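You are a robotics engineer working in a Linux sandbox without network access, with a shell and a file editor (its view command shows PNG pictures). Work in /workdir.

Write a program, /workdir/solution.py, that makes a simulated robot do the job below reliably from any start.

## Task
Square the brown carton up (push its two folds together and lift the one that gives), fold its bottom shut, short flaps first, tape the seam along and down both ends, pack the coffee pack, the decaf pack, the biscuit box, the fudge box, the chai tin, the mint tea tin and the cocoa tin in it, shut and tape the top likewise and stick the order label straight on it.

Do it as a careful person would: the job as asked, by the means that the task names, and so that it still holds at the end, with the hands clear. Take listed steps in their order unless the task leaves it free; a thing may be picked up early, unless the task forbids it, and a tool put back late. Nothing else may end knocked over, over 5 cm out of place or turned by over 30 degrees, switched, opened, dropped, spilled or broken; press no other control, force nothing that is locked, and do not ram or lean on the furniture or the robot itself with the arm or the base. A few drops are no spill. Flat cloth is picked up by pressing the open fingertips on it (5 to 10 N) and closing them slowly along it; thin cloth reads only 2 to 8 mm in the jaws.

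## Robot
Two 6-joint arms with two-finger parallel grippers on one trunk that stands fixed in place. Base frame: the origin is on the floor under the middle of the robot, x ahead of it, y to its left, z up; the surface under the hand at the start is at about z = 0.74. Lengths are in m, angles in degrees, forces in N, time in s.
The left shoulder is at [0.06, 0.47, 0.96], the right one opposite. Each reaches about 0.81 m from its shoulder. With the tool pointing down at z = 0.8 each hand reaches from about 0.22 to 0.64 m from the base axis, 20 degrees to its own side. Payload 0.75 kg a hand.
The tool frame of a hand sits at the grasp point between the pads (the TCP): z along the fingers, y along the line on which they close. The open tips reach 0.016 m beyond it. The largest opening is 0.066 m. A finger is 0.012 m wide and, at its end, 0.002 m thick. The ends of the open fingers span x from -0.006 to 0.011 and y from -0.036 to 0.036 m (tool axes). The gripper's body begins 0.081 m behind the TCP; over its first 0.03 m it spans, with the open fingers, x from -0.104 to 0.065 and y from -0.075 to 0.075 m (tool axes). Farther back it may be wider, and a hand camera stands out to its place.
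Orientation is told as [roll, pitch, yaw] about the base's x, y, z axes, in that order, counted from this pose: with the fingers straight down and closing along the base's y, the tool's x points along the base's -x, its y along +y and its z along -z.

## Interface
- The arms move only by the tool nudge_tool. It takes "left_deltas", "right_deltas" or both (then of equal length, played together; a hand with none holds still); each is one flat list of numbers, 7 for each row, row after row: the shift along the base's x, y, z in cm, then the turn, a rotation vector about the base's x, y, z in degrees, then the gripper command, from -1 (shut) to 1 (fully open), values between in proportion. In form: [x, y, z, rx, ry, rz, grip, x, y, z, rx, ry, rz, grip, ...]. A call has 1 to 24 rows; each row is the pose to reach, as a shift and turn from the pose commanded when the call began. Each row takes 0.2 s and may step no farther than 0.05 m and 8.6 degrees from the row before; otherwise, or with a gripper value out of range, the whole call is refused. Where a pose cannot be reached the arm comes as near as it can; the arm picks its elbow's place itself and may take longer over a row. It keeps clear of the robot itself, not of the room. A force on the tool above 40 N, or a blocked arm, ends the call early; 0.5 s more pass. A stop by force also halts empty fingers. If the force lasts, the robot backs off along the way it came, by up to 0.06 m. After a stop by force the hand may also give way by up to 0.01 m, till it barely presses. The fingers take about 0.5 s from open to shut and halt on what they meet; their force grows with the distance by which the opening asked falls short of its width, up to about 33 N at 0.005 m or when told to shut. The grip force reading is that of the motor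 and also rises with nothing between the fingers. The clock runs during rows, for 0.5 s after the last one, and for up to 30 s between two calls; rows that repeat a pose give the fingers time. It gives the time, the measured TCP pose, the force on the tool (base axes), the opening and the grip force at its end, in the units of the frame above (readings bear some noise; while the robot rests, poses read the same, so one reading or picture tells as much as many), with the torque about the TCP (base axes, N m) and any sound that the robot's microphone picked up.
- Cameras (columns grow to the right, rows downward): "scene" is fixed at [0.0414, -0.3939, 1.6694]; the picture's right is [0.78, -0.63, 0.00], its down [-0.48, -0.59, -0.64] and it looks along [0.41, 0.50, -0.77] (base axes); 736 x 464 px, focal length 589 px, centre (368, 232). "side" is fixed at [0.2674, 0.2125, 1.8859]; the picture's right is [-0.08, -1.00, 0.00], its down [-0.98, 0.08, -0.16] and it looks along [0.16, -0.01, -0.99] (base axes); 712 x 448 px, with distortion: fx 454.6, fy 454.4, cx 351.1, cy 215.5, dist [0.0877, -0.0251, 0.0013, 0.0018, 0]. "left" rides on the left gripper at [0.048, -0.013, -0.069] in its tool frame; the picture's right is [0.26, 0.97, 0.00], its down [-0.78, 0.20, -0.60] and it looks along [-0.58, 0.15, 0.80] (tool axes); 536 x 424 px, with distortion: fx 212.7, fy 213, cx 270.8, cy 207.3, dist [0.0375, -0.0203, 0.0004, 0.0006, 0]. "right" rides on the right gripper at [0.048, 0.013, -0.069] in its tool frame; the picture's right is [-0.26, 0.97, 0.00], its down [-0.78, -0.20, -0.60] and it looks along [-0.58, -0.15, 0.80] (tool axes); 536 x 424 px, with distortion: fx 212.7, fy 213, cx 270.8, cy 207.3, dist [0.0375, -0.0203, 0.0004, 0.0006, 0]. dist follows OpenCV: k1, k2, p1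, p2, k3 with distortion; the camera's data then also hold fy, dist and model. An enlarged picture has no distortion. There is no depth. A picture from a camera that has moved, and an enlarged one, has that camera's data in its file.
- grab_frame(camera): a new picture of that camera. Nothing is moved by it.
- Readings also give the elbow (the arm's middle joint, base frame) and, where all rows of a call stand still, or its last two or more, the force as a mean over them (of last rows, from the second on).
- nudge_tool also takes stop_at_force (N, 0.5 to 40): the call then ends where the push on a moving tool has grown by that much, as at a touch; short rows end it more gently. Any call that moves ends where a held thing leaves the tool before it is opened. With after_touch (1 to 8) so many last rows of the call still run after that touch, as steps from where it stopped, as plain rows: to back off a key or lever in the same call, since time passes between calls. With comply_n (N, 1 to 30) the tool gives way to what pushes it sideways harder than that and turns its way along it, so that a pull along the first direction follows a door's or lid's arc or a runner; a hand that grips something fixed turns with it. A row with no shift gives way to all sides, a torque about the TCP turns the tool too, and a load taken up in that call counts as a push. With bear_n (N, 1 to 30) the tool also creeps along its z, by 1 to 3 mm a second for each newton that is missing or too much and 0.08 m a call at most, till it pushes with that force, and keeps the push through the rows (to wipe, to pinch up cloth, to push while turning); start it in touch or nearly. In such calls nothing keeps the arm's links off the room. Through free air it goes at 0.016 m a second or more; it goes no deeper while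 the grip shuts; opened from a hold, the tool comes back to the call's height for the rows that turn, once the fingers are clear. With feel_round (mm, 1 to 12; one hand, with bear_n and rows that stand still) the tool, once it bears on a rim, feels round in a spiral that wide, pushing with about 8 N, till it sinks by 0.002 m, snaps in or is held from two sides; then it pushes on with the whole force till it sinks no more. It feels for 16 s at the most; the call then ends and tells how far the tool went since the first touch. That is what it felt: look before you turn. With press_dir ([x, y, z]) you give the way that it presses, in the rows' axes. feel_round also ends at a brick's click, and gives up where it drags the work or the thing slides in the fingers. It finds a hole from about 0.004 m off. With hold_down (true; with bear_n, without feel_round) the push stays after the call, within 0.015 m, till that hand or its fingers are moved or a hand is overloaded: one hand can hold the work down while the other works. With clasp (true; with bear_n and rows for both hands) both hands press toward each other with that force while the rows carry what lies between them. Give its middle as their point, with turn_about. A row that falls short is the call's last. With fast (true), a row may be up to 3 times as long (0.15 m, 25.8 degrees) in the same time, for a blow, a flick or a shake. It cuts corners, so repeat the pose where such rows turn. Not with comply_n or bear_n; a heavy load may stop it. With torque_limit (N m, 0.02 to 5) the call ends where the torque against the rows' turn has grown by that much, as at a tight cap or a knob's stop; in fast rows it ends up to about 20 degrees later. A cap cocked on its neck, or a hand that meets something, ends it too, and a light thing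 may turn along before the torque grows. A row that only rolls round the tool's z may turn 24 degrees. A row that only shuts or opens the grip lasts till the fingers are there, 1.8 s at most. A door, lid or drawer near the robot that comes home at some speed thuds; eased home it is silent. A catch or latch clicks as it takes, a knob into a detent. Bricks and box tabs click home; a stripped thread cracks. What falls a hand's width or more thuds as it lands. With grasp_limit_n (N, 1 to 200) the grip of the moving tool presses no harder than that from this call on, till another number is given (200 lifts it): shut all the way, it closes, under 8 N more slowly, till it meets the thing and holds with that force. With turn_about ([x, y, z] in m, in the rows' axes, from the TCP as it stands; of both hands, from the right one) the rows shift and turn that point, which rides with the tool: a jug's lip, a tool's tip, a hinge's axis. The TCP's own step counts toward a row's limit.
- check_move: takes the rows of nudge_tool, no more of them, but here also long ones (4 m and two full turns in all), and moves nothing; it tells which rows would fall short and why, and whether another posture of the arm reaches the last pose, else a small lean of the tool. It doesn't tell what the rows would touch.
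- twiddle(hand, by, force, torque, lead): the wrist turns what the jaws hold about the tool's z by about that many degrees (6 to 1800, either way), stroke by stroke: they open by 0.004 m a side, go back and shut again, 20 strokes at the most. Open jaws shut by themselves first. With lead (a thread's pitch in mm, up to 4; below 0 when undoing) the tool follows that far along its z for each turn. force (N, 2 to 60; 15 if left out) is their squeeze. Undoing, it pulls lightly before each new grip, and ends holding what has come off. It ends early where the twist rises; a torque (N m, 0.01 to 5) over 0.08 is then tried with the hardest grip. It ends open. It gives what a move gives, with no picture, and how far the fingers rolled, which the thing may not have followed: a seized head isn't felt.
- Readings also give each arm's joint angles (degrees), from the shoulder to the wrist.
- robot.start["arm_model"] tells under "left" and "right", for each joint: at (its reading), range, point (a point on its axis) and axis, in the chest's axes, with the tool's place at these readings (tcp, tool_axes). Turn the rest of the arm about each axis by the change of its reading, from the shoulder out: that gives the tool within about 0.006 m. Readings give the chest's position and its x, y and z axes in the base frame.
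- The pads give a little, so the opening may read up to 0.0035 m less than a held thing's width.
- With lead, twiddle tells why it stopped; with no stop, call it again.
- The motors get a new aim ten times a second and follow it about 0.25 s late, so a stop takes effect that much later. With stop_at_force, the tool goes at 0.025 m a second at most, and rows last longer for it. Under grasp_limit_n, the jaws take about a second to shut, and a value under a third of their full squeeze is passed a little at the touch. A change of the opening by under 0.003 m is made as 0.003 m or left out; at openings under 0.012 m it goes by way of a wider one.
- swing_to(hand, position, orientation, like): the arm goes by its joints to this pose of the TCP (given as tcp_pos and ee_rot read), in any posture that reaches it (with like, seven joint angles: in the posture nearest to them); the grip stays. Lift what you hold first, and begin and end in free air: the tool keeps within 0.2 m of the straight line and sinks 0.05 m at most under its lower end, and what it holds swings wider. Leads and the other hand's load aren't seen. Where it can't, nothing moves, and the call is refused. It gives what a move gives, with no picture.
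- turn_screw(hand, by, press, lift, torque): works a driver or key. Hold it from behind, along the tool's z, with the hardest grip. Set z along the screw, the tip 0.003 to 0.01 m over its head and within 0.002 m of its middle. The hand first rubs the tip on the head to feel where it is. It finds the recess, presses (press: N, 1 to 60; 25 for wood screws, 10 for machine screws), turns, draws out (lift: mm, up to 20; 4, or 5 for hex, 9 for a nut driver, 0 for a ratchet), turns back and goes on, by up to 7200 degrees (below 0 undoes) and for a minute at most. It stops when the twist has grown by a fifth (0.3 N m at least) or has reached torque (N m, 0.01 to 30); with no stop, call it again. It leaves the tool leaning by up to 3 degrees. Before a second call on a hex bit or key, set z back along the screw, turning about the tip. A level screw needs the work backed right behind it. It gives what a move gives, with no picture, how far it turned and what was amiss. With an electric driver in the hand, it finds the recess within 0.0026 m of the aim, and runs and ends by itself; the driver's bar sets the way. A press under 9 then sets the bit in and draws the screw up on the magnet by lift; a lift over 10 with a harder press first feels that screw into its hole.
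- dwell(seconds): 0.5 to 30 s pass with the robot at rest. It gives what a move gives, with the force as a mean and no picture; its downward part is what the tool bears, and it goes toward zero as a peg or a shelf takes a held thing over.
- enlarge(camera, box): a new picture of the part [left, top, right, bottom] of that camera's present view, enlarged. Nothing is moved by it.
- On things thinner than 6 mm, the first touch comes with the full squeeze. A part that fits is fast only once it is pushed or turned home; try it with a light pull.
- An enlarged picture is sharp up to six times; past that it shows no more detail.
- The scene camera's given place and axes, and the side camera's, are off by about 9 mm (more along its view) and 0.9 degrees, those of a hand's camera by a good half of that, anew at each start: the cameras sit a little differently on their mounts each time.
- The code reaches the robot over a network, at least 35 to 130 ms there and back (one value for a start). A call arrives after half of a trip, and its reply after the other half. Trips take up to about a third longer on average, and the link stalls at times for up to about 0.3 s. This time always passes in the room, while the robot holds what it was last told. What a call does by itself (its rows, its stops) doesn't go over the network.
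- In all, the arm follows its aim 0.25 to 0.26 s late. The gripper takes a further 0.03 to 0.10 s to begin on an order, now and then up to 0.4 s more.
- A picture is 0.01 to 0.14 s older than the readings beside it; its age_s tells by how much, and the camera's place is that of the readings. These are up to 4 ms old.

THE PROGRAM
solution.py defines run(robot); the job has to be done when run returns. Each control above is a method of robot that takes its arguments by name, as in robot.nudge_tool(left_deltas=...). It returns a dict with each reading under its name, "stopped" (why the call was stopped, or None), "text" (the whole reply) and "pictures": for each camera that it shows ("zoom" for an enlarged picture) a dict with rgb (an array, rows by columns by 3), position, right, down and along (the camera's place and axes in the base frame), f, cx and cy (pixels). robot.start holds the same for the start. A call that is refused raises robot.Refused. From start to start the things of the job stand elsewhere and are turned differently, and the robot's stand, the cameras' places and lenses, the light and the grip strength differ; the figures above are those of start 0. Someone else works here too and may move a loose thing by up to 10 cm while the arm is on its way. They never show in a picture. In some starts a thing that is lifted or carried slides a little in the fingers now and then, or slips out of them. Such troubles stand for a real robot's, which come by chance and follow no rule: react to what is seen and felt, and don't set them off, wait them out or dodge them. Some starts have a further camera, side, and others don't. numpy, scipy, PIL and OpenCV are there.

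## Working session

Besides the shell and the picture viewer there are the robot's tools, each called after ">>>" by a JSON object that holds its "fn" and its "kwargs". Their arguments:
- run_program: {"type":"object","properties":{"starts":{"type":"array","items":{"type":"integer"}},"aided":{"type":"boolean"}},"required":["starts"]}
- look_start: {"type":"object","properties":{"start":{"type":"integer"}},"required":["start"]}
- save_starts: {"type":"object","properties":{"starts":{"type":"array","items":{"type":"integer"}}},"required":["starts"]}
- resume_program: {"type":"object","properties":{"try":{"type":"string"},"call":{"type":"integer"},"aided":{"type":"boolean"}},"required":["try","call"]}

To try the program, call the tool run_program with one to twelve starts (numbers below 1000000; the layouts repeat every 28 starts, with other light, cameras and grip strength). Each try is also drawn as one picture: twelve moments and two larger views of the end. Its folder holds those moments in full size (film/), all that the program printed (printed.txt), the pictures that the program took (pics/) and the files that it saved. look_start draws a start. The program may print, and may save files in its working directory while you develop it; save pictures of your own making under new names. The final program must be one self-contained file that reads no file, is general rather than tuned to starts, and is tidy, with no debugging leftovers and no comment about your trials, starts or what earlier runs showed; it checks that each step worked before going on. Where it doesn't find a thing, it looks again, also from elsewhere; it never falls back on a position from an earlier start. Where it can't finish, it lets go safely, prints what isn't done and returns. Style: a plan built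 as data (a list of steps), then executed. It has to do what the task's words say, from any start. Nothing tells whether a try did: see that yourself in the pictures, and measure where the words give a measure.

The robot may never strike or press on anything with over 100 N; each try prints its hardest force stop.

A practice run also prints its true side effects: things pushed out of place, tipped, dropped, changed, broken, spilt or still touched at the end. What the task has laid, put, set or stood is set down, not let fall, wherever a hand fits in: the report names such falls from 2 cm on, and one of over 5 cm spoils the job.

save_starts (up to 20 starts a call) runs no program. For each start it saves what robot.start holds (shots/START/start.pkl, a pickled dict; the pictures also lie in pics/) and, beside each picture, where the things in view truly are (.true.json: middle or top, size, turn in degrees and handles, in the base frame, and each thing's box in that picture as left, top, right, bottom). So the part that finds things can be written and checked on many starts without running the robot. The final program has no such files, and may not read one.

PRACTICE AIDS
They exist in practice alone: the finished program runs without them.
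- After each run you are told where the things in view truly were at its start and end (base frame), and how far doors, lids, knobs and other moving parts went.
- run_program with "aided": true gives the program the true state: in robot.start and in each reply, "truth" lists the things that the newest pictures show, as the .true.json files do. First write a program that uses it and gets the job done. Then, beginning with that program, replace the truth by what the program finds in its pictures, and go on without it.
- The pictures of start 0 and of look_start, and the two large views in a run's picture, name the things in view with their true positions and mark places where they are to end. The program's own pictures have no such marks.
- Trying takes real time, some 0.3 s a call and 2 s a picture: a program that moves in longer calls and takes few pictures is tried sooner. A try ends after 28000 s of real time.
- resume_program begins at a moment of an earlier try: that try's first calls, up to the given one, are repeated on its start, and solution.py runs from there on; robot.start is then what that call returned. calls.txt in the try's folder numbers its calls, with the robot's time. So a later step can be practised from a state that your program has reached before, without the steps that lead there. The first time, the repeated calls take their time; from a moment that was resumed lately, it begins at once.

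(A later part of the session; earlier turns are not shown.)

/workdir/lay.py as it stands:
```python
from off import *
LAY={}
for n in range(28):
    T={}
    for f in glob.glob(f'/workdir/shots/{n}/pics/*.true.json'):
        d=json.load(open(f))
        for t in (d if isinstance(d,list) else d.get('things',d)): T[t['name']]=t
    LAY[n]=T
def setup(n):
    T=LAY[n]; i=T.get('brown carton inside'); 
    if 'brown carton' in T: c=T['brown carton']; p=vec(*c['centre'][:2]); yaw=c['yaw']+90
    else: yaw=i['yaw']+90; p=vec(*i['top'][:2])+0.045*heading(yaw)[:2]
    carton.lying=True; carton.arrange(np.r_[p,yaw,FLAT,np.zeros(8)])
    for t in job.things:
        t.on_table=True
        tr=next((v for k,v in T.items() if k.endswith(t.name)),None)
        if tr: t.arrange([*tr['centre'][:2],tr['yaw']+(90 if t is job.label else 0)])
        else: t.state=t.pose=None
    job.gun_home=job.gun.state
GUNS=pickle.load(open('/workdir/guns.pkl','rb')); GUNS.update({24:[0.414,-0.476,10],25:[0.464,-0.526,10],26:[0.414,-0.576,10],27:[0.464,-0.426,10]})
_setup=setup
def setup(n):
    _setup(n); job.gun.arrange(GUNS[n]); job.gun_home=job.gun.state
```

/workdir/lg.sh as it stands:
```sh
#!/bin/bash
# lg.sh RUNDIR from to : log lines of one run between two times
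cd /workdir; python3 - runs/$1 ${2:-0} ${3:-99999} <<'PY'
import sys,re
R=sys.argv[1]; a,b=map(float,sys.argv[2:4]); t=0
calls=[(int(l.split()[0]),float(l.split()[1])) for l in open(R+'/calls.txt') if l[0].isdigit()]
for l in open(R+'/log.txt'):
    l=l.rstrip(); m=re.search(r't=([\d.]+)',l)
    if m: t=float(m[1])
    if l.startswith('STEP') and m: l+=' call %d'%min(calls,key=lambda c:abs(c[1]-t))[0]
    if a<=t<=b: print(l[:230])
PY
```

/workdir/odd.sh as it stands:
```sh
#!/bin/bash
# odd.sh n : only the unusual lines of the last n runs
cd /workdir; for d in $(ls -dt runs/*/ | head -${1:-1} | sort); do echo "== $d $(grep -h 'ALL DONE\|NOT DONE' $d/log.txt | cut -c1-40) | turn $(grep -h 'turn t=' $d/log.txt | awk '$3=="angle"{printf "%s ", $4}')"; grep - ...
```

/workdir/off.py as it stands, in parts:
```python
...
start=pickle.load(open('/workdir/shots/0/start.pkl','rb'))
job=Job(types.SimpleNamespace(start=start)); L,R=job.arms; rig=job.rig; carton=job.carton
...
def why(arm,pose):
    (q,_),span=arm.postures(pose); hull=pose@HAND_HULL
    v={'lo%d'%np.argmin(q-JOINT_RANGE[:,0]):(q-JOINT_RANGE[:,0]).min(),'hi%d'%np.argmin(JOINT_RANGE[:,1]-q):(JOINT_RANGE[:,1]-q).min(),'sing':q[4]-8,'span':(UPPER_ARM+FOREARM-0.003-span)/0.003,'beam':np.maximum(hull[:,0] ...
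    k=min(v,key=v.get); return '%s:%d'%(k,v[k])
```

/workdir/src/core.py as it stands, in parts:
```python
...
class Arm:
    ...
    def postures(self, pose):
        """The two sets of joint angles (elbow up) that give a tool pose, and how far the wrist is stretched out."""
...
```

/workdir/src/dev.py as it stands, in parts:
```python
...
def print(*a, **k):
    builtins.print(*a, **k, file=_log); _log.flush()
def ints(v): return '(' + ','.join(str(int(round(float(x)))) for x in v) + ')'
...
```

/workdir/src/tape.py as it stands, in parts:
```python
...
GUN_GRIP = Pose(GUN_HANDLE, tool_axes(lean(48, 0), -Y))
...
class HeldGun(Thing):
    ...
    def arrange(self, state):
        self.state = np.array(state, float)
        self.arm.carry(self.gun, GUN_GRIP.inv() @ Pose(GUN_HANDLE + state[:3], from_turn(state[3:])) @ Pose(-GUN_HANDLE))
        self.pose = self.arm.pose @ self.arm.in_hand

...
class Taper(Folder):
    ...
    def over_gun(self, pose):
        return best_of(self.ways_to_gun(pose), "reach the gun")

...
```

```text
truly, at the start (base frame, m): brown carton middle [0.4, 0.065, 0.742], turned -90.0 degrees; coffee pack middle [0.358, 0.385, 0.757], turned -163.0 degrees; brown carton inside top [0.355, 0.065, 0.828], turned -90.0 degrees; decaf pack middle [0.623, 0.361, 0.757], turned -174.0 degrees; biscuit box middle [0.333, 0.485, 0.755], turned -90.0 degrees; fudge box middle [0.575, 0.464, 0.754], turned 37.0 degrees; chai tin middle [0.458, 0.279, 0.758], turned 102.0 degrees; mint tea tin middle [0.474, 0.482, 0.758], turned 23.0 degrees; cocoa tin middle [0.364, 0.285, 0.758], turned -137.0 degrees; order label middle [0.645, -0.32, 0.815], turned -90.0 degrees; brown carton back bottom flap middle [0.306, -0.105, 0.752], turned to 0.0 degrees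 (shut 90.0, open 0.0); brown carton front bottom flap middle [0.306, 0.065, 0.742], turned to 0.0 degrees (shut 90.0, open 0.0); brown carton left bottom flap middle [0.31, 0.1, 0.749], turned to 0.0 degrees (shut 90.0, open 0.0); brown carton back wall middle [0.4, -0.105, 0.752], turned to 178.0 degrees (shut 90.0, open 0.0); brown carton right bottom flap middle [0.31, -0.14, 0.745], turned to -0.0 degrees (shut 90.0, open 0.0); brown carton left wall middle [0.4, 0.1, 0.749], turned to 2.0 degrees (shut 90.0, open 0.0)
truly, at the end (base frame, m): brown carton middle [0.423, 0.026, 0.792], turned -22.0 degrees; coffee pack middle [0.37, 0.017, 0.764], turned 160.0 degrees; brown carton inside top [0.391, -0.055, 0.748], turned -22.0 degrees; decaf pack middle [0.474, -0.024, 0.764], turned 157.0 degrees; biscuit box middle [0.324, -0.095, 0.762], turned -22.0 degrees; fudge box middle [0.428, -0.137, 0.761], turned -22.0 degrees; chai tin middle [0.459, -0.085, 0.765], turned 69.0 degrees; mint tea tin middle [0.392, -0.059, 0.761], turned -112.0 degrees; cocoa tin middle [0.345, -0.038, 0.765], turned -112.0 degrees; order label middle [0.379, -0.098, 0.845], turned -113.0 degrees; brown carton back top flap middle [0.381, -0.098, 0.843], turned to 90.2 degrees (shut 90.0, open 0.0); brown carton front top flap middle [0.407, -0.014, 0.843], turned to 90.2 degrees (shut 90.0, open 0.0); red tape gun middle [0.414, -0.382, 0.769], turned 6.0 degrees; brown carton right top flap middle [0.467, -0.086, 0.839], turned to 90.0 degrees (shut 90.0, open 0.0); brown carton left top flap middle [0.321, -0.025, 0.839], turned to 90.0 degrees (shut 90.0, open 0.0); brown carton back wall middle [0.365, -0.138, 0.792], turned to 92.1 degrees (shut 90.0, open 0.0)
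truly, parts that move: brown carton back bottom flap turns from 90 (shut) to 0 (open) degrees: 0 at the start, -0.5 to 90.4 on the way, 90 at the end; brown carton front bottom flap turns from 90 (shut) to 0 (open) degrees: 0 at the start, 0 to 90.4 on the way, 90 at the end; brown carton left bottom flap turns from 90 (shut) to 0 (open) degrees: 0 at the start, 0 to 154.7 on the way, 89.7 at the end; brown carton back wall turns from 90 (shut) to 0 (open) degrees: 178 at the start, 45 to 178 on the way, 92.1 at the end; brown carton right bottom flap turns from 90 (shut) to 0 (open) degrees: -0 at the start, -0 to 151.8 on the way, 89.7 at the end; brown carton left wall turns from 90 (shut) to 0 (open) degrees: 2 at the start, 2 to 135 on the way, 87.9 at the end; brown carton back top flap turns from 90 (shut) to 0 (open) degrees: 0 at the start, -1.1 to 90.3 on the way, 90.2 at the end; brown carton front top flap turns from 90 (shut) to 0 (open) degrees: 0 at the start, -0.1 to 90.3 on the way, 90.2 at the end

start 99: the program ran to its end; ended at 1111 s after 753 calls; force stops 0; side effects: none; picture: runs/215_start99/film.png
truly, at the start (base frame, m): brown carton middle [0.45, -0.085, 0.742], turned -90.0 degrees; coffee pack middle [0.476, 0.26, 0.757], turned -89.0 degrees; brown carton inside top [0.405, -0.085, 0.828], turned -90.0 degrees; decaf pack middle [0.485, 0.09, 0.757], turned -34.0 degrees; biscuit box middle [0.371, 0.337, 0.755], turned 103.0 degrees; fudge box middle [0.645, -0.138, 0.754], turned -174.0 degrees; chai tin middle [0.369, 0.115, 0.758], turned 56.0 degrees; mint tea tin middle [0.301, 0.243, 0.758], turned -176.0 degrees; cocoa tin middle [0.601, 0.315, 0.758], turned -2.0 degrees; order label middle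 [0.695, -0.47, 0.815], turned -90.0 degrees; brown carton front bottom flap middle [0.356, -0.085, 0.742], turned to 0.0 degrees (shut 90.0, open 0.0); brown carton left bottom flap middle [0.36, -0.05, 0.749], turned to 0.0 degrees (shut 90.0, open 0.0); brown carton back bottom flap middle [0.356, -0.255, 0.752], turned to 0.0 degrees (shut 90.0, open 0.0); brown carton right bottom flap middle [0.36, -0.29, 0.745], turned to -0.0 degrees (shut 90.0, open 0.0); brown carton left wall middle [0.45, -0.05, 0.749], turned to 2.0 degrees (shut 90.0, open 0.0); brown carton back wall middle [0.45, -0.255, 0.752], turned to 178.0 degrees (shut 90.0, open 0.0)
truly, at the end (base frame, m): brown carton middle [0.418, 0.03, 0.792], turned -20.0 degrees; coffee pack middle [0.365, 0.021, 0.764], turned -21.0 degrees; decaf pack middle [0.475, -0.019, 0.764], turned 160.0 degrees; biscuit box middle [0.329, -0.096, 0.762], turned 160.0 degrees; fudge box middle [0.423, -0.131, 0.761], turned 160.0 degrees; chai tin middle [0.455, -0.081, 0.765], turned 69.0 degrees; mint tea tin middle [0.394, -0.055, 0.761], turned 70.0 degrees; cocoa tin middle [0.339, -0.033, 0.765], turned -21.0 degrees; order label middle [0.377, -0.094, 0.845], turned -109.0 degrees; brown carton back top flap middle [0.378, -0.095, 0.843], turned to 90.2 degrees (shut 90.0, open 0.0); brown carton front top flap middle [0.403, -0.011, 0.843], turned to 90.2 degrees (shut 90.0, open 0.0); brown carton right top flap middle [0.464, -0.081, 0.839], turned to 90.0 degrees (shut 90.0, open 0.0); brown carton back wall middle [0.363, -0.135, 0.792], turned to 92.0 degrees (shut 90.0, open 0.0); brown carton left top flap middle [0.317, -0.024, 0.839], turned to 90.0 degrees (shut 90.0, open 0.0); brown carton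 left wall middle [0.276, -0.011, 0.792], turned to 88.0 degrees (shut 90.0, open 0.0); brown carton right wall middle [0.505, -0.095, 0.792], turned to 88.0 degrees (shut 90.0, open 0.0)
truly, parts that move: brown carton front bottom flap turns from 90 (shut) to 0 (open) degrees: 0 at the start, 0 to 90.4 on the way, 90 at the end; brown carton left bottom flap turns from 90 (shut) to 0 (open) degrees: 0 at the start, 0 to 154.1 on the way, 89.7 at the end; brown carton back bottom flap turns from 90 (shut) to 0 (open) degrees: 0 at the start, -0.3 to 90.4 on the way, 90 at the end; brown carton right bottom flap turns from 90 (shut) to 0 (open) degrees: -0 at the start, -0 to 152.4 on the way, 89.7 at the end; brown carton left wall turns from 90 (shut) to 0 (open) degrees: 2 at the start, 2 to 135 on the way, 88 at the end; brown carton back wall turns from 90 (shut) to 0 (open) degrees: 178 at the start, 45 to 178 on the way, 92 at the end; brown carton left top flap turns from 90 (shut) to 0 (open) degrees: 0 at the start, 0 to 129.1 on the way, 90 at the end; brown carton front top flap turns from 90 (shut) to 0 (open) degrees: 0 at the start, -0.1 to 90.3 on the way, 90.2 at the end

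start 100: the program ran to its end; ended at 1097 s after 724 calls; force stops 0; side effects: none; picture: runs/215_start100/film.png
truly, at the start (base frame, m): brown carton middle [0.416, 0.035, 0.742], turned -107.0 degrees; coffee pack middle [0.285, 0.236, 0.757], turned -83.0 degrees; brown carton inside top [0.373, 0.048, 0.828], turned -107.0 degrees; decaf pack middle [0.424, 0.29, 0.757], turned -80.0 degrees; biscuit box middle [0.545, 0.32, 0.755], turned -78.0 degrees; fudge box middle [0.629, 0.26, 0.754], turned -112.0 degrees; chai tin middle [0.674, 0.391, 0.758], turned -52.0 degrees; mint tea tin middle [0.438, 0.467, 0.758], turned 137.0 degrees; cocoa tin middle [0.34, 0.36, 0.758], turned -106.0 degrees; order label middle [0.643, -0.274, 0.815], turned -90.0 degrees; brown carton back bottom flap middle [0.277, -0.1, 0.752], turned to 0.0 degrees (shut 90.0, open 0.0); brown carton front bottom flap middle [0.326, 0.063, 0.742], turned to 0.0 degrees (shut 90.0, open 0.0); brown carton left bottom flap middle [0.34, 0.095, 0.749], turned to 0.0 degrees (shut 90.0, open 0.0); brown carton back wall middle [0.367, -0.127, 0.752], turned to 178.0 degrees (shut 90.0, open 0.0); brown carton left wall middle [0.426, 0.069, 0.749], turned to 2.0 degrees (shut 90.0, open 0.0); brown carton back top flap middle [0.457, -0.154, 0.752], turned to 0.0 degrees (shut 90.0, open 0.0)
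truly, at the end (base frame, m): brown carton middle [0.42, 0.029, 0.792], turned -22.0 degrees; coffee pack middle [0.371, 0.021, 0.764], turned -21.0 degrees; brown carton inside top [0.388, -0.051, 0.748], turned -22.0 degrees; decaf pack middle [0.467, -0.019, 0.764], turned -22.0 degrees; biscuit box middle [0.324, -0.092, 0.762], turned -22.0 degrees; fudge box middle [0.427, -0.134, 0.761], turned 158.0 degrees; chai tin middle [0.458, -0.079, 0.765], turned -21.0 degrees; mint tea tin middle [0.394, -0.056, 0.761], turned 158.0 degrees; cocoa tin middle [0.345, -0.034, 0.765], turned -112.0 degrees; order label middle [0.375, -0.089, 0.845], turned -112.0 degrees; brown carton back top flap middle [0.378, -0.094, 0.843], turned to 90.2 degrees (shut 90.0, open 0.0); brown carton front top flap middle [0.404, -0.011, 0.843], turned to 90.2 degrees (shut 90.0, open 0.0); red tape gun middle [0.412, -0.383, 0.769], turned 6.0 degrees; brown carton right top flap middle [0.463, -0.083, 0.839], turned to 90.0 degrees (shut 90.0, open 0.0); brown carton left top flap middle [0.319, -0.021, 0.839], turned to 90.0 degrees (shut 90.0, open 0.0); brown carton back wall middle [0.362, -0.134, 0.792], turned to 92.3 degrees (shut 90.0, open 0.0)
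truly, parts that move: brown carton back bottom flap turns from 90 (shut) to 0 (open) degrees: 0 at the start, 0 to 90.4 on the way, 90 at the end; brown carton front bottom flap turns from 90 (shut) to 0 (open) degrees: 0 at the start, 0 to 90.4 on the way, 90 at the end; brown carton left bottom flap turns from 90 (shut) to 0 (open) degrees: 0 at the start, 0 to 154.1 on the way, 89.7 at the end; brown carton back wall turns from 90 (shut) to 0 (open) degrees: 178 at the start, 45 to 178 on the way, 92.3 at the end; brown carton left wall turns from 90 (shut) to 0 (open) degrees: 2 at the start, 2 to 135 on the way, 87.7 at the end; brown carton back top flap turns from 90 (shut) to 0 (open) degrees: 0 at the start, -0.3 to 90.3 on the way, 90.2 at the end; brown carton front top flap turns from 90 (shut) to 0 (open) degrees: 0 at the start, -0.8 to 90.3 on the way, 90.2 at the end; brown carton left top flap turns from 90 (shut) to 0 (open) degrees: 0 at the start, 0 to 128.7 on the way, 90 at the end

start 101: the program ran to its end; ended at 1070 s after 724 calls; force stops 1, the hardest at 40 N; side effects: none; picture: runs/215_start101/film.png
truly, at the start (base frame, m): brown carton middle [0.465, 0.018, 0.742], turned -97.0 degrees; coffee pack middle [0.453, 0.272, 0.757], turned 76.0 degrees; brown carton inside top [0.421, 0.024, 0.828], turned -97.0 degrees; decaf pack middle [0.375, 0.28, 0.757], turned -92.0 degrees; biscuit box middle [0.468, 0.446, 0.755], turned -116.0 degrees; fudge box middle [0.6, 0.182, 0.754], turned -137.0 degrees; chai tin middle [0.289, 0.38, 0.758], turned 25.0 degrees; mint tea tin middle [0.359, 0.489, 0.758], turned -50.0 degrees; cocoa tin middle [0.582, 0.404, 0.758], turned -174.0 degrees; order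 label middle [0.645, -0.32, 0.815], turned -90.0 degrees; brown carton front bottom flap middle [0.372, 0.031, 0.742], turned to 0.0 degrees (shut 90.0, open 0.0); brown carton back bottom flap middle [0.35, -0.138, 0.752], turned to 0.0 degrees (shut 90.0, open 0.0); brown carton left bottom flap middle [0.38, 0.065, 0.749], turned to 0.0 degrees (shut 90.0, open 0.0); brown carton back wall middle [0.443, -0.15, 0.752], turned to 178.0 degrees (shut 90.0, open 0.0); brown carton left wall middle [0.47, 0.053, 0.749], turned to 2.0 degrees (shut 90.0, open 0.0); brown carton front top flap middle [0.558, 0.006, 0.742], turned to 0.0 degrees (shut 90.0, open 0.0)
truly, at the end (base frame, m): brown carton middle [0.426, 0.027, 0.792], turned -19.0 degrees; coffee pack middle [0.368, 0.02, 0.764], turned -20.0 degrees; decaf pack middle [0.482, -0.02, 0.764], turned -19.0 degrees; biscuit box middle [0.335, -0.099, 0.762], turned 161.0 degrees; fudge box middle [0.444, -0.128, 0.761], turned 160.0 degrees; chai tin middle [0.465, -0.081, 0.765], turned -110.0 degrees; mint tea tin middle [0.406, -0.062, 0.761], turned -20.0 degrees; cocoa tin middle [0.352, -0.04, 0.765], turned 162.0 degrees; order label middle [0.385, -0.093, 0.845], turned -110.0 degrees; brown carton back top flap middle [0.389, -0.098, 0.843], turned to 90.2 degrees (shut 90.0, open 0.0); brown carton front top flap middle [0.412, -0.014, 0.843], turned to 90.2 degrees (shut 90.0, open 0.0); red tape gun middle [0.412, -0.38, 0.769], turned 6.0 degrees; brown carton right top flap middle [0.474, -0.083, 0.839], turned to 90.0 degrees (shut 90.0, open 0.0); brown carton back wall middle [0.375, -0.139, 0.792], turned to 92.2 degrees (shut 90.0, open 0.0); brown carton left top flap middle [0.327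, -0.028, 0.839], turned to 90.0 degrees (shut 90.0, open 0.0); brown carton left wall middle [0.286, -0.016, 0.792], turned to 87.8 degrees (shut 90.0, open 0.0)
truly, parts that move: brown carton front bottom flap turns from 90 (shut) to 0 (open) degrees: 0 at the start, 0 to 90.4 on the way, 90 at the end; brown carton back bottom flap turns from 90 (shut) to 0 (open) degrees: 0 at the start, -0.9 to 90.4 on the way, 90 at the end; brown carton left bottom flap turns from 90 (shut) to 0 (open) degrees: 0 at the start, 0 to 154.6 on the way, 89.7 at the end; brown carton back wall turns from 90 (shut) to 0 (open) degrees: 178 at the start, 45 to 178 on the way, 92.2 at the end; brown carton left wall turns from 90 (shut) to 0 (open) degrees: 2 at the start, 2 to 135 on the way, 87.8 at the end; brown carton front top flap turns from 90 (shut) to 0 (open) degrees: 0 at the start, 0 to 90.3 on the way, 90.2 at the end; brown carton left top flap turns from 90 (shut) to 0 (open) degrees: 0 at the start, 0 to 129.5 on the way, 90 at the end; brown carton back top flap turns from 90 (shut) to 0 (open) degrees: 0 at the start, -0.5 to 90.3 on the way, 90.2 at the end

start 102: the program ran to its end; ended at 1079 s after 697 calls; force stops 0; side effects: none; picture: runs/215_start102/film.png
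truly, at the start (base frame, m): brown carton middle [0.418, -0.034, 0.742], turned -79.0 degrees; coffee pack middle [0.285, 0.147, 0.757], turned 89.0 degrees; brown carton inside top [0.374, -0.043, 0.828], turned -79.0 degrees; decaf pack middle [0.39, 0.184, 0.757], turned -79.0 degrees; biscuit box middle [0.471, 0.26, 0.755], turned 81.0 degrees; fudge box middle [0.604, 0.096, 0.754], turned 144.0 degrees; chai tin middle [0.384, 0.355, 0.758], turned -137.0 degrees; mint tea tin middle [0.649, 0.235, 0.758], turned -156.0 degrees; cocoa tin middle [0.554, 0.424, 0.758], turned -26.0 degrees; order label middle [0.747, -0.357, 0.815], turned -70.0 degrees; brown carton left bottom flap middle [0.323, -0.017, 0.749], turned to 0.0 degrees (shut 90.0, open 0.0); brown carton front bottom flap middle [0.326, -0.052, 0.742], turned to 0.0 degrees (shut 90.0, open 0.0); brown carton left wall middle [0.411, 0.001, 0.749], turned to 2.0 degrees (shut 90.0, open 0.0); brown carton back bottom flap middle [0.36, -0.219, 0.752], turned to 0.0 degrees (shut 90.0, open 0.0); brown carton back wall middle [0.452, -0.2, 0.752], turned to 178.0 degrees (shut 90.0, open 0.0); brown carton left top flap middle [0.499, 0.018, 0.749], turned to 0.0 degrees (shut 90.0, open 0.0)
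truly, at the end (base frame, m): brown carton middle [0.429, 0.031, 0.792], turned -20.0 degrees; coffee pack middle [0.367, 0.025, 0.764], turned -19.0 degrees; brown carton inside top [0.4, -0.051, 0.748], turned -20.0 degrees; decaf pack middle [0.476, -0.013, 0.764], turned -20.0 degrees; biscuit box middle [0.333, -0.093, 0.762], turned -20.0 degrees; fudge box middle [0.437, -0.13, 0.761], turned 160.0 degrees; chai tin middle [0.465, -0.076, 0.765], turned -109.0 degrees; mint tea tin middle [0.401, -0.053, 0.761], turned 160.0 degrees; cocoa tin middle [0.352, -0.036, 0.765], turned -20.0 degrees; order label middle [0.389, -0.091, 0.845], turned -110.0 degrees; brown carton back top flap middle [0.389, -0.093, 0.843], turned to 90.2 degrees (shut 90.0, open 0.0); brown carton front top flap middle [0.414, -0.009, 0.843], turned to 90.2 degrees (shut 90.0, open 0.0); brown carton left top flap middle [0.328, -0.024, 0.839], turned to 90.0 degrees (shut 90.0, open 0.0); brown carton back wall middle [0.374, -0.134, 0.792], turned to 91.5 degrees (shut 90.0, open 0.0); brown carton right top flap middle [0.475, -0.079, 0.839], turned to 90.0 degrees (shut 90.0, open 0.0); brown carton left wall middle [0.287, -0.011, 0.792], turned to 88.5 degrees (shut 90.0, open 0.0)
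truly, parts that move: brown carton left bottom flap turns from 90 (shut) to 0 (open) degrees: 0 at the start, 0 to 154.5 on the way, 89.7 at the end; brown carton front bottom flap turns from 90 (shut) to 0 (open) degrees: 0 at the start, 0 to 90.4 on the way, 90 at the end; brown carton left wall turns from 90 (shut) to 0 (open) degrees: 2 at the start, 2 to 135 on the way, 88.5 at the end; brown carton back bottom flap turns from 90 (shut) to 0 (open) degrees: 0 at the start, -1.1 to 90.4 on the way, 90 at the end; brown carton back wall turns from 90 (shut) to 0 (open) degrees: 178 at the start, 45 to 178 on the way, 91.5 at the end; brown carton left top flap turns from 90 (shut) to 0 (open) degrees: 0 at the start, 0 to 129.5 on the way, 90 at the end; brown carton front top flap turns from 90 (shut) to 0 (open) degrees: 0 at the start, -0.7 to 90.3 on the way, 90.2 at the end; brown carton back top flap turns from 90 (shut) to 0 (open) degrees: 0 at the start, -0.7 to 90.3 on the way, 90.2 at the end

start 110: the program ran to its end; ended at 1155 s after 762 calls; force stops 0; side effects: none; picture: runs/215_start110/film.png
truly, at the start (base frame, m): brown carton middle [0.343, -0.121, 0.742], turned -57.0 degrees; coffee pack middle [0.308, 0.127, 0.757], turned 14.0 degrees; brown carton inside top [0.305, -0.145, 0.828], turned -57.0 degrees; decaf pack middle [0.608, -0.115, 0.757], turned -132.0 degrees; biscuit box middle [0.307, 0.239, 0.755], turned 54.0 degrees; fudge box middle [0.528, 0.13, 0.754], turned -179.0 degrees; chai tin middle [0.608, 0.189, 0.758], turned 89.0 degrees; mint tea tin middle [0.422, 0.12, 0.758], turned 50.0 degrees; cocoa tin middle [0.54, 0.262, 0.758], turned -116.0 degrees; order label middle [0.774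, -0.486, 0.815], turned -92.0 degrees; brown carton left wall middle [0.324, -0.091, 0.749], turned to 2.0 degrees (shut 90.0, open 0.0); brown carton left bottom flap middle [0.248, -0.14, 0.749], turned to 0.0 degrees (shut 90.0, open 0.0); brown carton front bottom flap middle [0.264, -0.171, 0.742], turned to 0.0 degrees (shut 90.0, open 0.0); brown carton left top flap middle [0.399, -0.043, 0.749], turned to 0.0 degrees (shut 90.0, open 0.0); brown carton front top flap middle [0.422, -0.07, 0.742], turned to 0.0 degrees (shut 90.0, open 0.0); brown carton back wall middle [0.434, -0.264, 0.752], turned to 178.0 degrees (shut 90.0, open 0.0)
truly, at the end (base frame, m): brown carton middle [0.413, 0.031, 0.792], turned -21.0 degrees; coffee pack middle [0.36, 0.023, 0.764], turned -21.0 degrees; brown carton inside top [0.382, -0.05, 0.748], turned -21.0 degrees; decaf pack middle [0.47, -0.018, 0.764], turned 159.0 degrees; biscuit box middle [0.316, -0.093, 0.762], turned -21.0 degrees; fudge box middle [0.414, -0.128, 0.761], turned 159.0 degrees; chai tin middle [0.44, -0.073, 0.765], turned 67.0 degrees; mint tea tin middle [0.384, -0.054, 0.761], turned -111.0 degrees; cocoa tin middle [0.335, -0.033, 0.765], turned -111.0 degrees; order label middle [0.37, -0.09, 0.845], turned -110.0 degrees; brown carton back top flap middle [0.373, -0.094, 0.843], turned to 90.2 degrees (shut 90.0, open 0.0); brown carton front top flap middle [0.397, -0.01, 0.843], turned to 90.2 degrees (shut 90.0, open 0.0); brown carton right top flap middle [0.458, -0.081, 0.839], turned to 90.0 degrees (shut 90.0, open 0.0); brown carton back wall middle [0.358, -0.134, 0.792], turned to 92.2 degrees (shut 90.0, open 0.0); brown carton left top flap middle [0.312, -0.023, 0.839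], turned to 90.0 degrees (shut 90.0, open 0.0); brown carton right wall middle [0.499, -0.094, 0.792], turned to 87.8 degrees (shut 90.0, open 0.0)
truly, parts that move: brown carton left wall turns from 90 (shut) to 0 (open) degrees: 2 at the start, 2 to 135 on the way, 87.8 at the end; brown carton left bottom flap turns from 90 (shut) to 0 (open) degrees: 0 at the start, 0 to 154.3 on the way, 89.7 at the end; brown carton front bottom flap turns from 90 (shut) to 0 (open) degrees: 0 at the start, -0.6 to 90.4 on the way, 90 at the end; brown carton left top flap turns from 90 (shut) to 0 (open) degrees: 0 at the start, 0 to 129.5 on the way, 90 at the end; brown carton front top flap turns from 90 (shut) to 0 (open) degrees: 0 at the start, 0 to 90.3 on the way, 90.2 at the end; brown carton back wall turns from 90 (shut) to 0 (open) degrees: 178 at the start, 45 to 178 on the way, 92.2 at the end; brown carton back top flap turns from 90 (shut) to 0 (open) degrees: 0 at the start, -0.9 to 90.3 on the way, 90.2 at the end; brown carton right top flap turns from 90 (shut) to 0 (open) degrees: -0 at the start, -0.1 to 129.5 on the way, 90 at the end
```

```bash
cd /workdir; for d in runs/215_*; do echo -n "$(basename $d):$(grep -c 'heard: snap' $d/log.txt)/$(grep -c 'STEP.* tape ' $d/log.txt) "; done; echo; ./lg.sh 215_start92 170 400 | cut -c1-190 | head -50; ./odd.sh 12 5 | grep -v '^$' | cut -c1-150 | head -50
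```

```text
215_start100:2/2 215_start101:2/2 215_start102:2/2 215_start110:2/2 215_start92:0/0 215_start93:2/2 215_start94:2/2 215_start95:2/2 215_start96:2/2 215_start97:2/2 215_start98:2/2 215_start99:2/2 
   watch t=189 m0.98 q0.94 n4 est (392,-51,877) y-18 sh92 U(109,-1,97,-3) | err(-3,-1,1) 0.0 up(0,0,-10) phi88 lB=94 rB=92
STEP 5.1 fold_long  t=188.8 call 97
   watch t=217 m0.99 q0.96 n2 est (392,-53,877) y-18 sh93 U(87,87,90,91) | err(-1,-2,1) -0.1 up(0,0,-10) phi88 bB=90 fB=90 lB=94 rB=92
STEP 5.2 take_gun  t=217.3 call 112
   confirm True q0.95 tape(0,0,1)
   confirm True q0.88 tape(-1,0,1)
  >> t=230.4 stopped in row 4 (right hand): the held thing left the tool; the commanded pose is now the measured one
   FAILED t=230.4 | l p(338,-17,944) e(0,0,0) r0.0 F(-1,1,2) o65.9 | r p(371,-402,855) e(0,0,0) r0.0 F(0,0,-3) o0.0
    est (392,-53,877) y-18 sh93 U(87,87,90,91) | err(-1,-2,1) -0.2 up(0,0,-10) phi88 bB=90 fB=90 rB=92
shut and tape the bottom: stopped in row 4 (right hand): the held thing left the tool; the commanded pose is now the measured one
   pick_out True q0.92 tape(-2,0,1)
   watch t=250 m0.96 q0.89 n4 est (389,-53,877) y-18 sh92 U(85,54,88,54) | err(-2,-1,1) 0.1 up(0,0,-10) phi88 bB=53 fB=53 lB=94 rB=92
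   recovered t=250
   watch t=257 m0.97 q0.90 n4 est (389,-52,877) y-18 sh92 U(84,54,86,54) | err(-2,-1,1) 0.1 up(0,0,-10) phi88 bB=53 fB=53 lB=94 rB=92
STEP 5.5 check false t=257.1 call 141
STEP 5.0 shift -18 t=257.1 call 141
STEP 5.1 fold_long  t=257.1 call 141
   watch t=284 m0.99 q0.95 n2 est (390,-53,877) y-18 sh92 U(87,86,87,90) | err(-1,-2,1) -0.2 up(0,0,-10) phi88 bB=90 fB=90 lB=94 rB=92
STEP 5.2 take_gun  t=283.6 call 156
   confirm True q0.92 tape(-1,0,1)
   confirm True q0.92 tape(-1,0,1)
  >> t=292.1 right hand out of reach, approached as far as the arm can: row 2 (row 2: joint 4 at its end (1 is at the shoulder); short by 0.011 m and 8.0 degrees)
   FAILED t=292.1 | l p(335,-16,943) e(0,0,0) r0.0 F(3,-2,12) o65.9 | r p(364,-414,811) e(0,0,0) r0.0 F(1,2,4) o51.8
    est (390,-53,877) y-18 sh92 U(87,86,87,90) | err(-1,-2,1) -0.3 up(0,0,-10) phi88 bB=90 fB=90 rB=92
shut and tape the bottom: a pose was out of reach
   pick_out True q0.95 tape(-2,0,0)
   watch t=309 m0.97 q0.92 n4 est (375,-32,877) y-21 sh92 U(85,54,85,54) | err(-3,-1,1) 0.2 up(0,0,-10) phi88 bB=53 fB=53 lB=94 rB=92
   recovered t=309
   watch t=317 m0.97 q0.89 n4 est (375,-32,877) y-21 sh92 U(84,54,83,54) | err(-2,-1,1) 0.0 up(0,0,-10) phi88 bB=53 fB=53 lB=94 rB=92
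STEP 5.5 check false t=317.0 call 181
STEP 5.0 shift -18 t=317.0 call 181
STEP 5.1 fold_long  t=317.0 call 181
   watch t=343 m0.99 q0.93 n2 est (377,-34,877) y-21 sh92 U(87,86,89,89) | err(-1,-3,1) 0.1 up(0,0,-10) phi88 bB=90 fB=90 lB=94 rB=92
STEP 5.2 take_gun  t=343.3 call 196
   confirm True q0.91 tape(-1,0,1)
   confirm True q0.93 tape(-1,0,1)
  >> t=352.0 right hand out of reach, approached as far as the arm can: row 1 (row 1: joint 4 at its end (1 is at the shoulder); short by 0.003 m and 2.0 degrees)
  >> t=353.0 right hand out of reach, approached as far as the arm can: row 1 (row 1: joint 4 at its end (1 is at the shoulder); short by 0.023 m and 5.0 degrees)
   FAILED t=353.0 | l p(322,5,943) e(0,0,0) r0.0 F(3,-2,12) o65.9 | r p(363,-415,808) e(0,0,0) r0.0 F(0,0,3) o51.8
    est (377,-34,877) y-21 sh92 U(87,86,89,89) | err(-1,-3,1) 0.1 up(0,0,-10) phi88 bB=90 fB=90 rB=92
shut and tape the bottom: a pose was out of reach
  >> t=356.9 right hand out of reach, approached as far as the arm can: row 1 (row 1: joint 4 at its end (1 is at the shoulder); short by 0.006 m and 6.0 degrees)
shut and tape the bottom: a pose was out of reach
  >> t=360.5 right hand out of reach, approached as far as the arm can: row 1 (row 1: joint 4 at its end (1 is at the shoulder); short by 0.006 m and 6.0 degrees)
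shut and tape the bottom: a pose was out of reach
NOT DONE shut and tape the bottom
  >> t=364.1 right hand out of reach, approached as far as the arm can: row 1 (row 1: joint 4 at its end (1 is at the shoulder); short by 0.005 m and 6.0 degrees)
Traceback (most recent call last):
  File "solution.py", line 2637, in run
    if i>=first[0] and not do_stage(job,name,[own(j,s) for j,s in enumerate(steps)],own(len(steps),check,True)): print('NOT DONE',name); job.let_go(); break
== runs/215_start100/ ALL DONE t=1096 real 1501 | turn 360 121 263 151 169 187 180 
   confirm False m0.93 (18,15,4) est (410,18,829) y-18 sh92 U(0,0,0,0) | err(2,2,0) 0.3 up(10,-3,0) phi92 
   turn fudge box (631,263,69)
   turned t=575 (581,281,69)
== runs/215_start101/ ALL DONE t=1070 real 1461 | turn 360 2 156 174 181 180 
  >> t=906.5 stopped in row 11 (left hand): the force on the tool passed its limit at 40 N (the readings are from after the stop); the commanded pose 
== runs/215_start102/ ALL DONE t=1079 real 1481 | turn 360 2 173 183 180 
== runs/215_start110/ ALL DONE t=1154 real 1568 | turn 0 7 237 164 185 180 
== runs/215_start92/ NOT DONE shut and tape the bottom
    if i>=first[0] and not do_stage(job, | turn 
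  >> t=230.4 stopped in row 4 (right hand): the held thing left the tool; the commanded pose is now the measured one
   FAILED t=230.4 | l p(338,-17,944) e(0,0,0) r0.0 F(-1,1,2) o65.9 | r p(371,-402,855) e(0,0,0) r0.0 F(0,0,-3) o0.0
shut and tape the bottom: stopped in row 4 (right hand): the held thing left the tool; the commanded pose is now the measured one
   recovered t=250
  >> t=292.1 right hand out of reach, approached as far as the arm can: row 2 (row 2: joint 4 at its end (1 is at the shoulder); short by 0.011 m and 
== runs/215_start93/ ALL DONE t=1077 real 1489 | turn 360 2 195 172 185 180 
== runs/215_start94/ ALL DONE t=1050 real 1435 | turn 360 1 145 175 181 180 
   turn biscuit box (676,217,-90)
   turned t=496 (590,252,-90)
== runs/215_start95/ ALL DONE t=1187 real 1566 | turn 0 1 145 171 181 180 
  >> t=494.8 stopped in row 5 (left hand): the held thing left the tool; the commanded pose is now the measured one
   FAILED t=494.8 | l p(345,327,844) e(0,0,0) r0.0 F(2,-2,0) o20.7 | r p(390,-316,1073) e(0,0,0) r0.0 F(0,0,0) o65.9
pack the decaf pack: stopped in row 5 (left hand): the held thing left the tool; the commanded pose is now the measured one
   recovered t=510
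   turn biscuit box (667,-179,-41)
== runs/215_start96/ ALL DONE t=1120 real 1498 | turn 360 3 180 183 180 
   turn fudge box (580,40,75)
   turned t=579 (536,76,75)
== runs/215_start97/ ALL DONE t=1108 real 1543 | turn 360 6 217 174 185 180 
   pick_out False q0.00 coff(39,87,1)
   confirm False q0.00 coff(39,87,1)
  >> t=1002.9 stopped in row 1 (right hand): the held thing left the tool; the commanded pose is now the measured one
   FAILED t=1002.9 | l p(380,212,1070) e(0,0,0) r0.0 F(0,0,-1) o65.6 | r p(407,-453,835) e(0,0,0) r0.0 F(0,0,1) o0.0
shut and tape the top: stopped in row 1 (right hand): the held thing left the tool; the commanded pose is now the measured one
== runs/215_start98/ ALL DONE t=1018 real 1393 | turn 360 1 164 182 180 
== runs/215_start99/ ALL DONE t=1110 real 1529 | turn 0 2 147 173 180 180 
   turn fudge box (649,-140,6)
   turned t=582 (600,-219,5)
```

```bash
cd /workdir; sed -n 140,232p src/rig.py; cat > t41.py <<'E'
from lay import *
setup(8)
for g in (GUNS[8],(0.406,-0.39,10),(0.404,-0.39,10)):
    job.gun.arrange(g); over=job.over_gun(job.gun.pose@GUN_GRIP)
    print(g)
    for h in (0.09,0.05,0.03,0): print('  ',h,ints(1000*over(h).p),ints(R.postures(over(h))[0][0]),why(R,over(h)))
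print(start['arm_model']['right']['range'])
E
./py t41.py
```

```text
        others, radii = (np.zeros((0, 3)), np.zeros(0)) if blocks else other.balls(other.joints + other.offsets, other.opening)
        at, axes, half = (np.array(part) for part in zip(*[(pose.p, pose.R, np.array(size) / 2) for pose, size in blocks or self.obstacles()]))

        def room(q):
            points, own = arm.balls(arm.postures(q)[0][0] if isinstance(q, Pose) else q, opening, not blocks)
            beyond = np.abs((points - at[:, None]) @ axes) - half[:, None]
            apart = np.linalg.norm(np.maximum(beyond, 0), axis=2) + np.minimum(beyond.max(2), 0)
            between = np.linalg.norm(points - others[:, None], axis=2) - radii[:, None] - 0.01
            return (np.vstack([apart, between]) - own).min()
        return room

    def route(self, arm, pose, opening, margin=0.025):
        """Joint angles along a free way to a pose, straight in the joint angles but for a detour or two; nothing if there is none."""
        room = self.clearance(arm, opening)
        first, last = arm.posture(arm.aim, arm.joints) + arm.offsets, arm.postures(pose)[0][0]
        ends = [(q, room(q) - 0.002) for q in (first, last)]
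        steps = lambda a, b, size: np.linspace(a, b, 1 + math.ceil(np.abs((b - a) * JOINT_SWEEP).max() / size + 1e-6))[1:]
        needed = lambda q: min(margin, *[spare + 0.0008 * max(0, np.abs((q - end) * JOINT_SWEEP).max() - 3) for end, spare in ends])
        free = lambda a, b: all(room(q) > needed(q) for size in (12, 2.5) for q in steps(a, b, size))
        is_open = lambda q: (arm.chain(q)[1] - arm.shoulder) @ heading(-arm.side * q[0]) > 0.14 and room(q) > margin
        length = lambda way: np.linalg.norm(np.diff(way, axis=0) * JOINT_SWEEP, axis=1).sum()
        dice = np.random.default_rng(0)
        detour = lambda t, spread: np.clip(first + t * (last - first) + dice.normal(0, spread, 6) * vec(1, 1, 1, 1.3, 1.3, 2), *EASY_RANGE.T)
        ways = [[first, last]] + sorted(([first, detour(dice.random(), dice.uniform(5, 30)), last] for _ in range(300)), key=length)
        ways += sorted(([first, detour(0.1, 20), detour(0.9, 20), last] for _ in range(600)), key=length)
        for way in ways:
            if all(map(is_open, way[1:-1])) and all(free(a, b) for a, b in zip(way, way[1:])):
                return np.vstack([first] + [steps(a, b, 1) for a, b in zip(way, way[1:])])
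        return None

    def travel(self, paths, grip=None, speed=0.22, spin=40.0):
        """Takes arms clear of everything to the first poses of {arm: [pose, ...]}, and straight on through the others.

        The grip is for empty hands.
        """
        if self.reply["time"] > self.deadline:
            raise Failed("it takes too long")
        opening = lambda arm: max(arm.opening, 0.033 * (1 + (-1 if grip is None else grip)))
        ways = {arm: self.route(arm, path[0], opening(arm)) for arm, path in paths.items()}
        blocked = [arm for arm in ways if ways[arm] is None]
        if len(blocked) == len(ways):
            raise Failed("the %s hand has no free way" % blocked[0].name)
        ways = {arm: paced(arm, way, 0.9 * ROW_TIME * vec(speed, spin)) for arm, way in ways.items() if arm not in blocked}
        if blocked or (len(ways) == 2 and meet(ways)):
            for arm in sorted(paths, key=lambda arm: arm in blocked):
                self.travel({arm: paths[arm]}, grip, speed, spin)
        else:
            self.follow({arm: [arm.chain(q)[2] for q in way[:-1]] + list(paths[arm]) for arm, way in ways.items()},
                        speed, spin, {arm: grip for arm in ways if grip is not None and not arm.holds})

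    def vantage(self, arm, target, eyes):
        """The handiest pose that has an arm's camera look at a target from one of some places, the first ones by choice."""
        room, options = self.clearance(arm, 0.066), []
        for rank, eye in enumerate(eyes):
            for roll in range(0, 360, 20):
                axes = tool_axes(target - eye, heading(roll)) @ rot(Y, 12)
                pose = Pose(eye - axes @ vec(0.048, -0.013 * arm.side, -0.069), axes)
                q, slack = arm.postures(pose)[0][0], arm.slack(pose)
                if slack > 3:
                    options.append((25 * rank + norm((q - arm.joints) * JOINT_SWEEP) / 2 - 2 * min(slack, 15), pose))
        for _, pose in sorted(options, key=lambda option: option[0]):
            if room(pose) > 0.03:
                return pose
        return None

    def look(self, arm):
        view = View(self.robot.grab_frame(camera=arm.name)["pictures"][arm.name], arm)
        if arm.grey is not None:
            view.balance(arm.grey)
            view.clear = arm.clear
        return view


def gap_to(blocks, points):
    """How near some points come to some blocks."""
    return min(np.linalg.norm(np.maximum(np.abs(pose.inv() @ np.array(points)) - np.array(size) / 2, 0), axis=1).min() for pose, size in blocks)


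def paced(arm, way, most):
    """Thins out the joint angles of a way, so that each step moves and turns the tool by about so much."""
    poses = [arm.chain(q)[2] for q in way]
    sizes = np.maximum([(np.array(a.gap(b)) / most).max() for a, b in zip(poses, poses[1:])], np.abs(np.diff(way, axis=0)).max(1) / 12)
    done = np.r_[0, np.cumsum(sizes)]
    return np.column_stack([np.interp(np.linspace(0, done[-1], math.ceil(done[-1] + 1e-6) + 1)[1:], done, joint) for joint in way.T])


def meet(ways):
    """Whether two arms come near each other when they go their ways in step."""
    for k in range(max(map(len, ways.values()))):
        (a, ra), (b, rb) = (arm.balls(way[min(k, len(way) - 1)], 0.066) for arm, way in ways.items())
        if (np.linalg.norm(a[:, None] - b, axis=2) - ra[:, None] - rb).min() < 0.03:
            return True
    return False
[0.414, -0.376, 10.0]
   0.09 (366,-402,859) (19,-4,159,-156,24,-13) beam:9
   0.05 (366,-402,819) (19,9,159,-164,37,-4) beam:4
   0.03 (366,-402,799) (19,16,159,-166,43,-2) beam:4
   0 (366,-402,769) (19,26,158,-168,52,1) beam:4
(0.406, -0.39, 10)
   0.09 (363,-416,859) (5,-5,160,159,24,12) beam:9
   0.05 (363,-416,819) (5,9,161,166,38,3) beam:3
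   0.03 (363,-416,799) (5,16,160,168,44,1) beam:3
   0 (363,-416,769) (5,27,159,170,53,-1) beam:3
(0.404, -0.39, 10)
   0.09 (366,-416,859) (16,-5,159,-158,24,-12) beam:9
   0.05 (366,-416,819) (16,9,160,-166,37,-4) beam:4
   0.03 (366,-416,799) (16,16,160,-167,44,-1) beam:4
   0 (366,-416,769) (16,26,158,-169,52,1) beam:4
[[-175.0, 175.0], [-104.0, 70.0], [0.0, 0.0], [2.0, 178.0], [-175.0, 175.0], [-105.0, 126.0], [-175.0, 175.0]]
```

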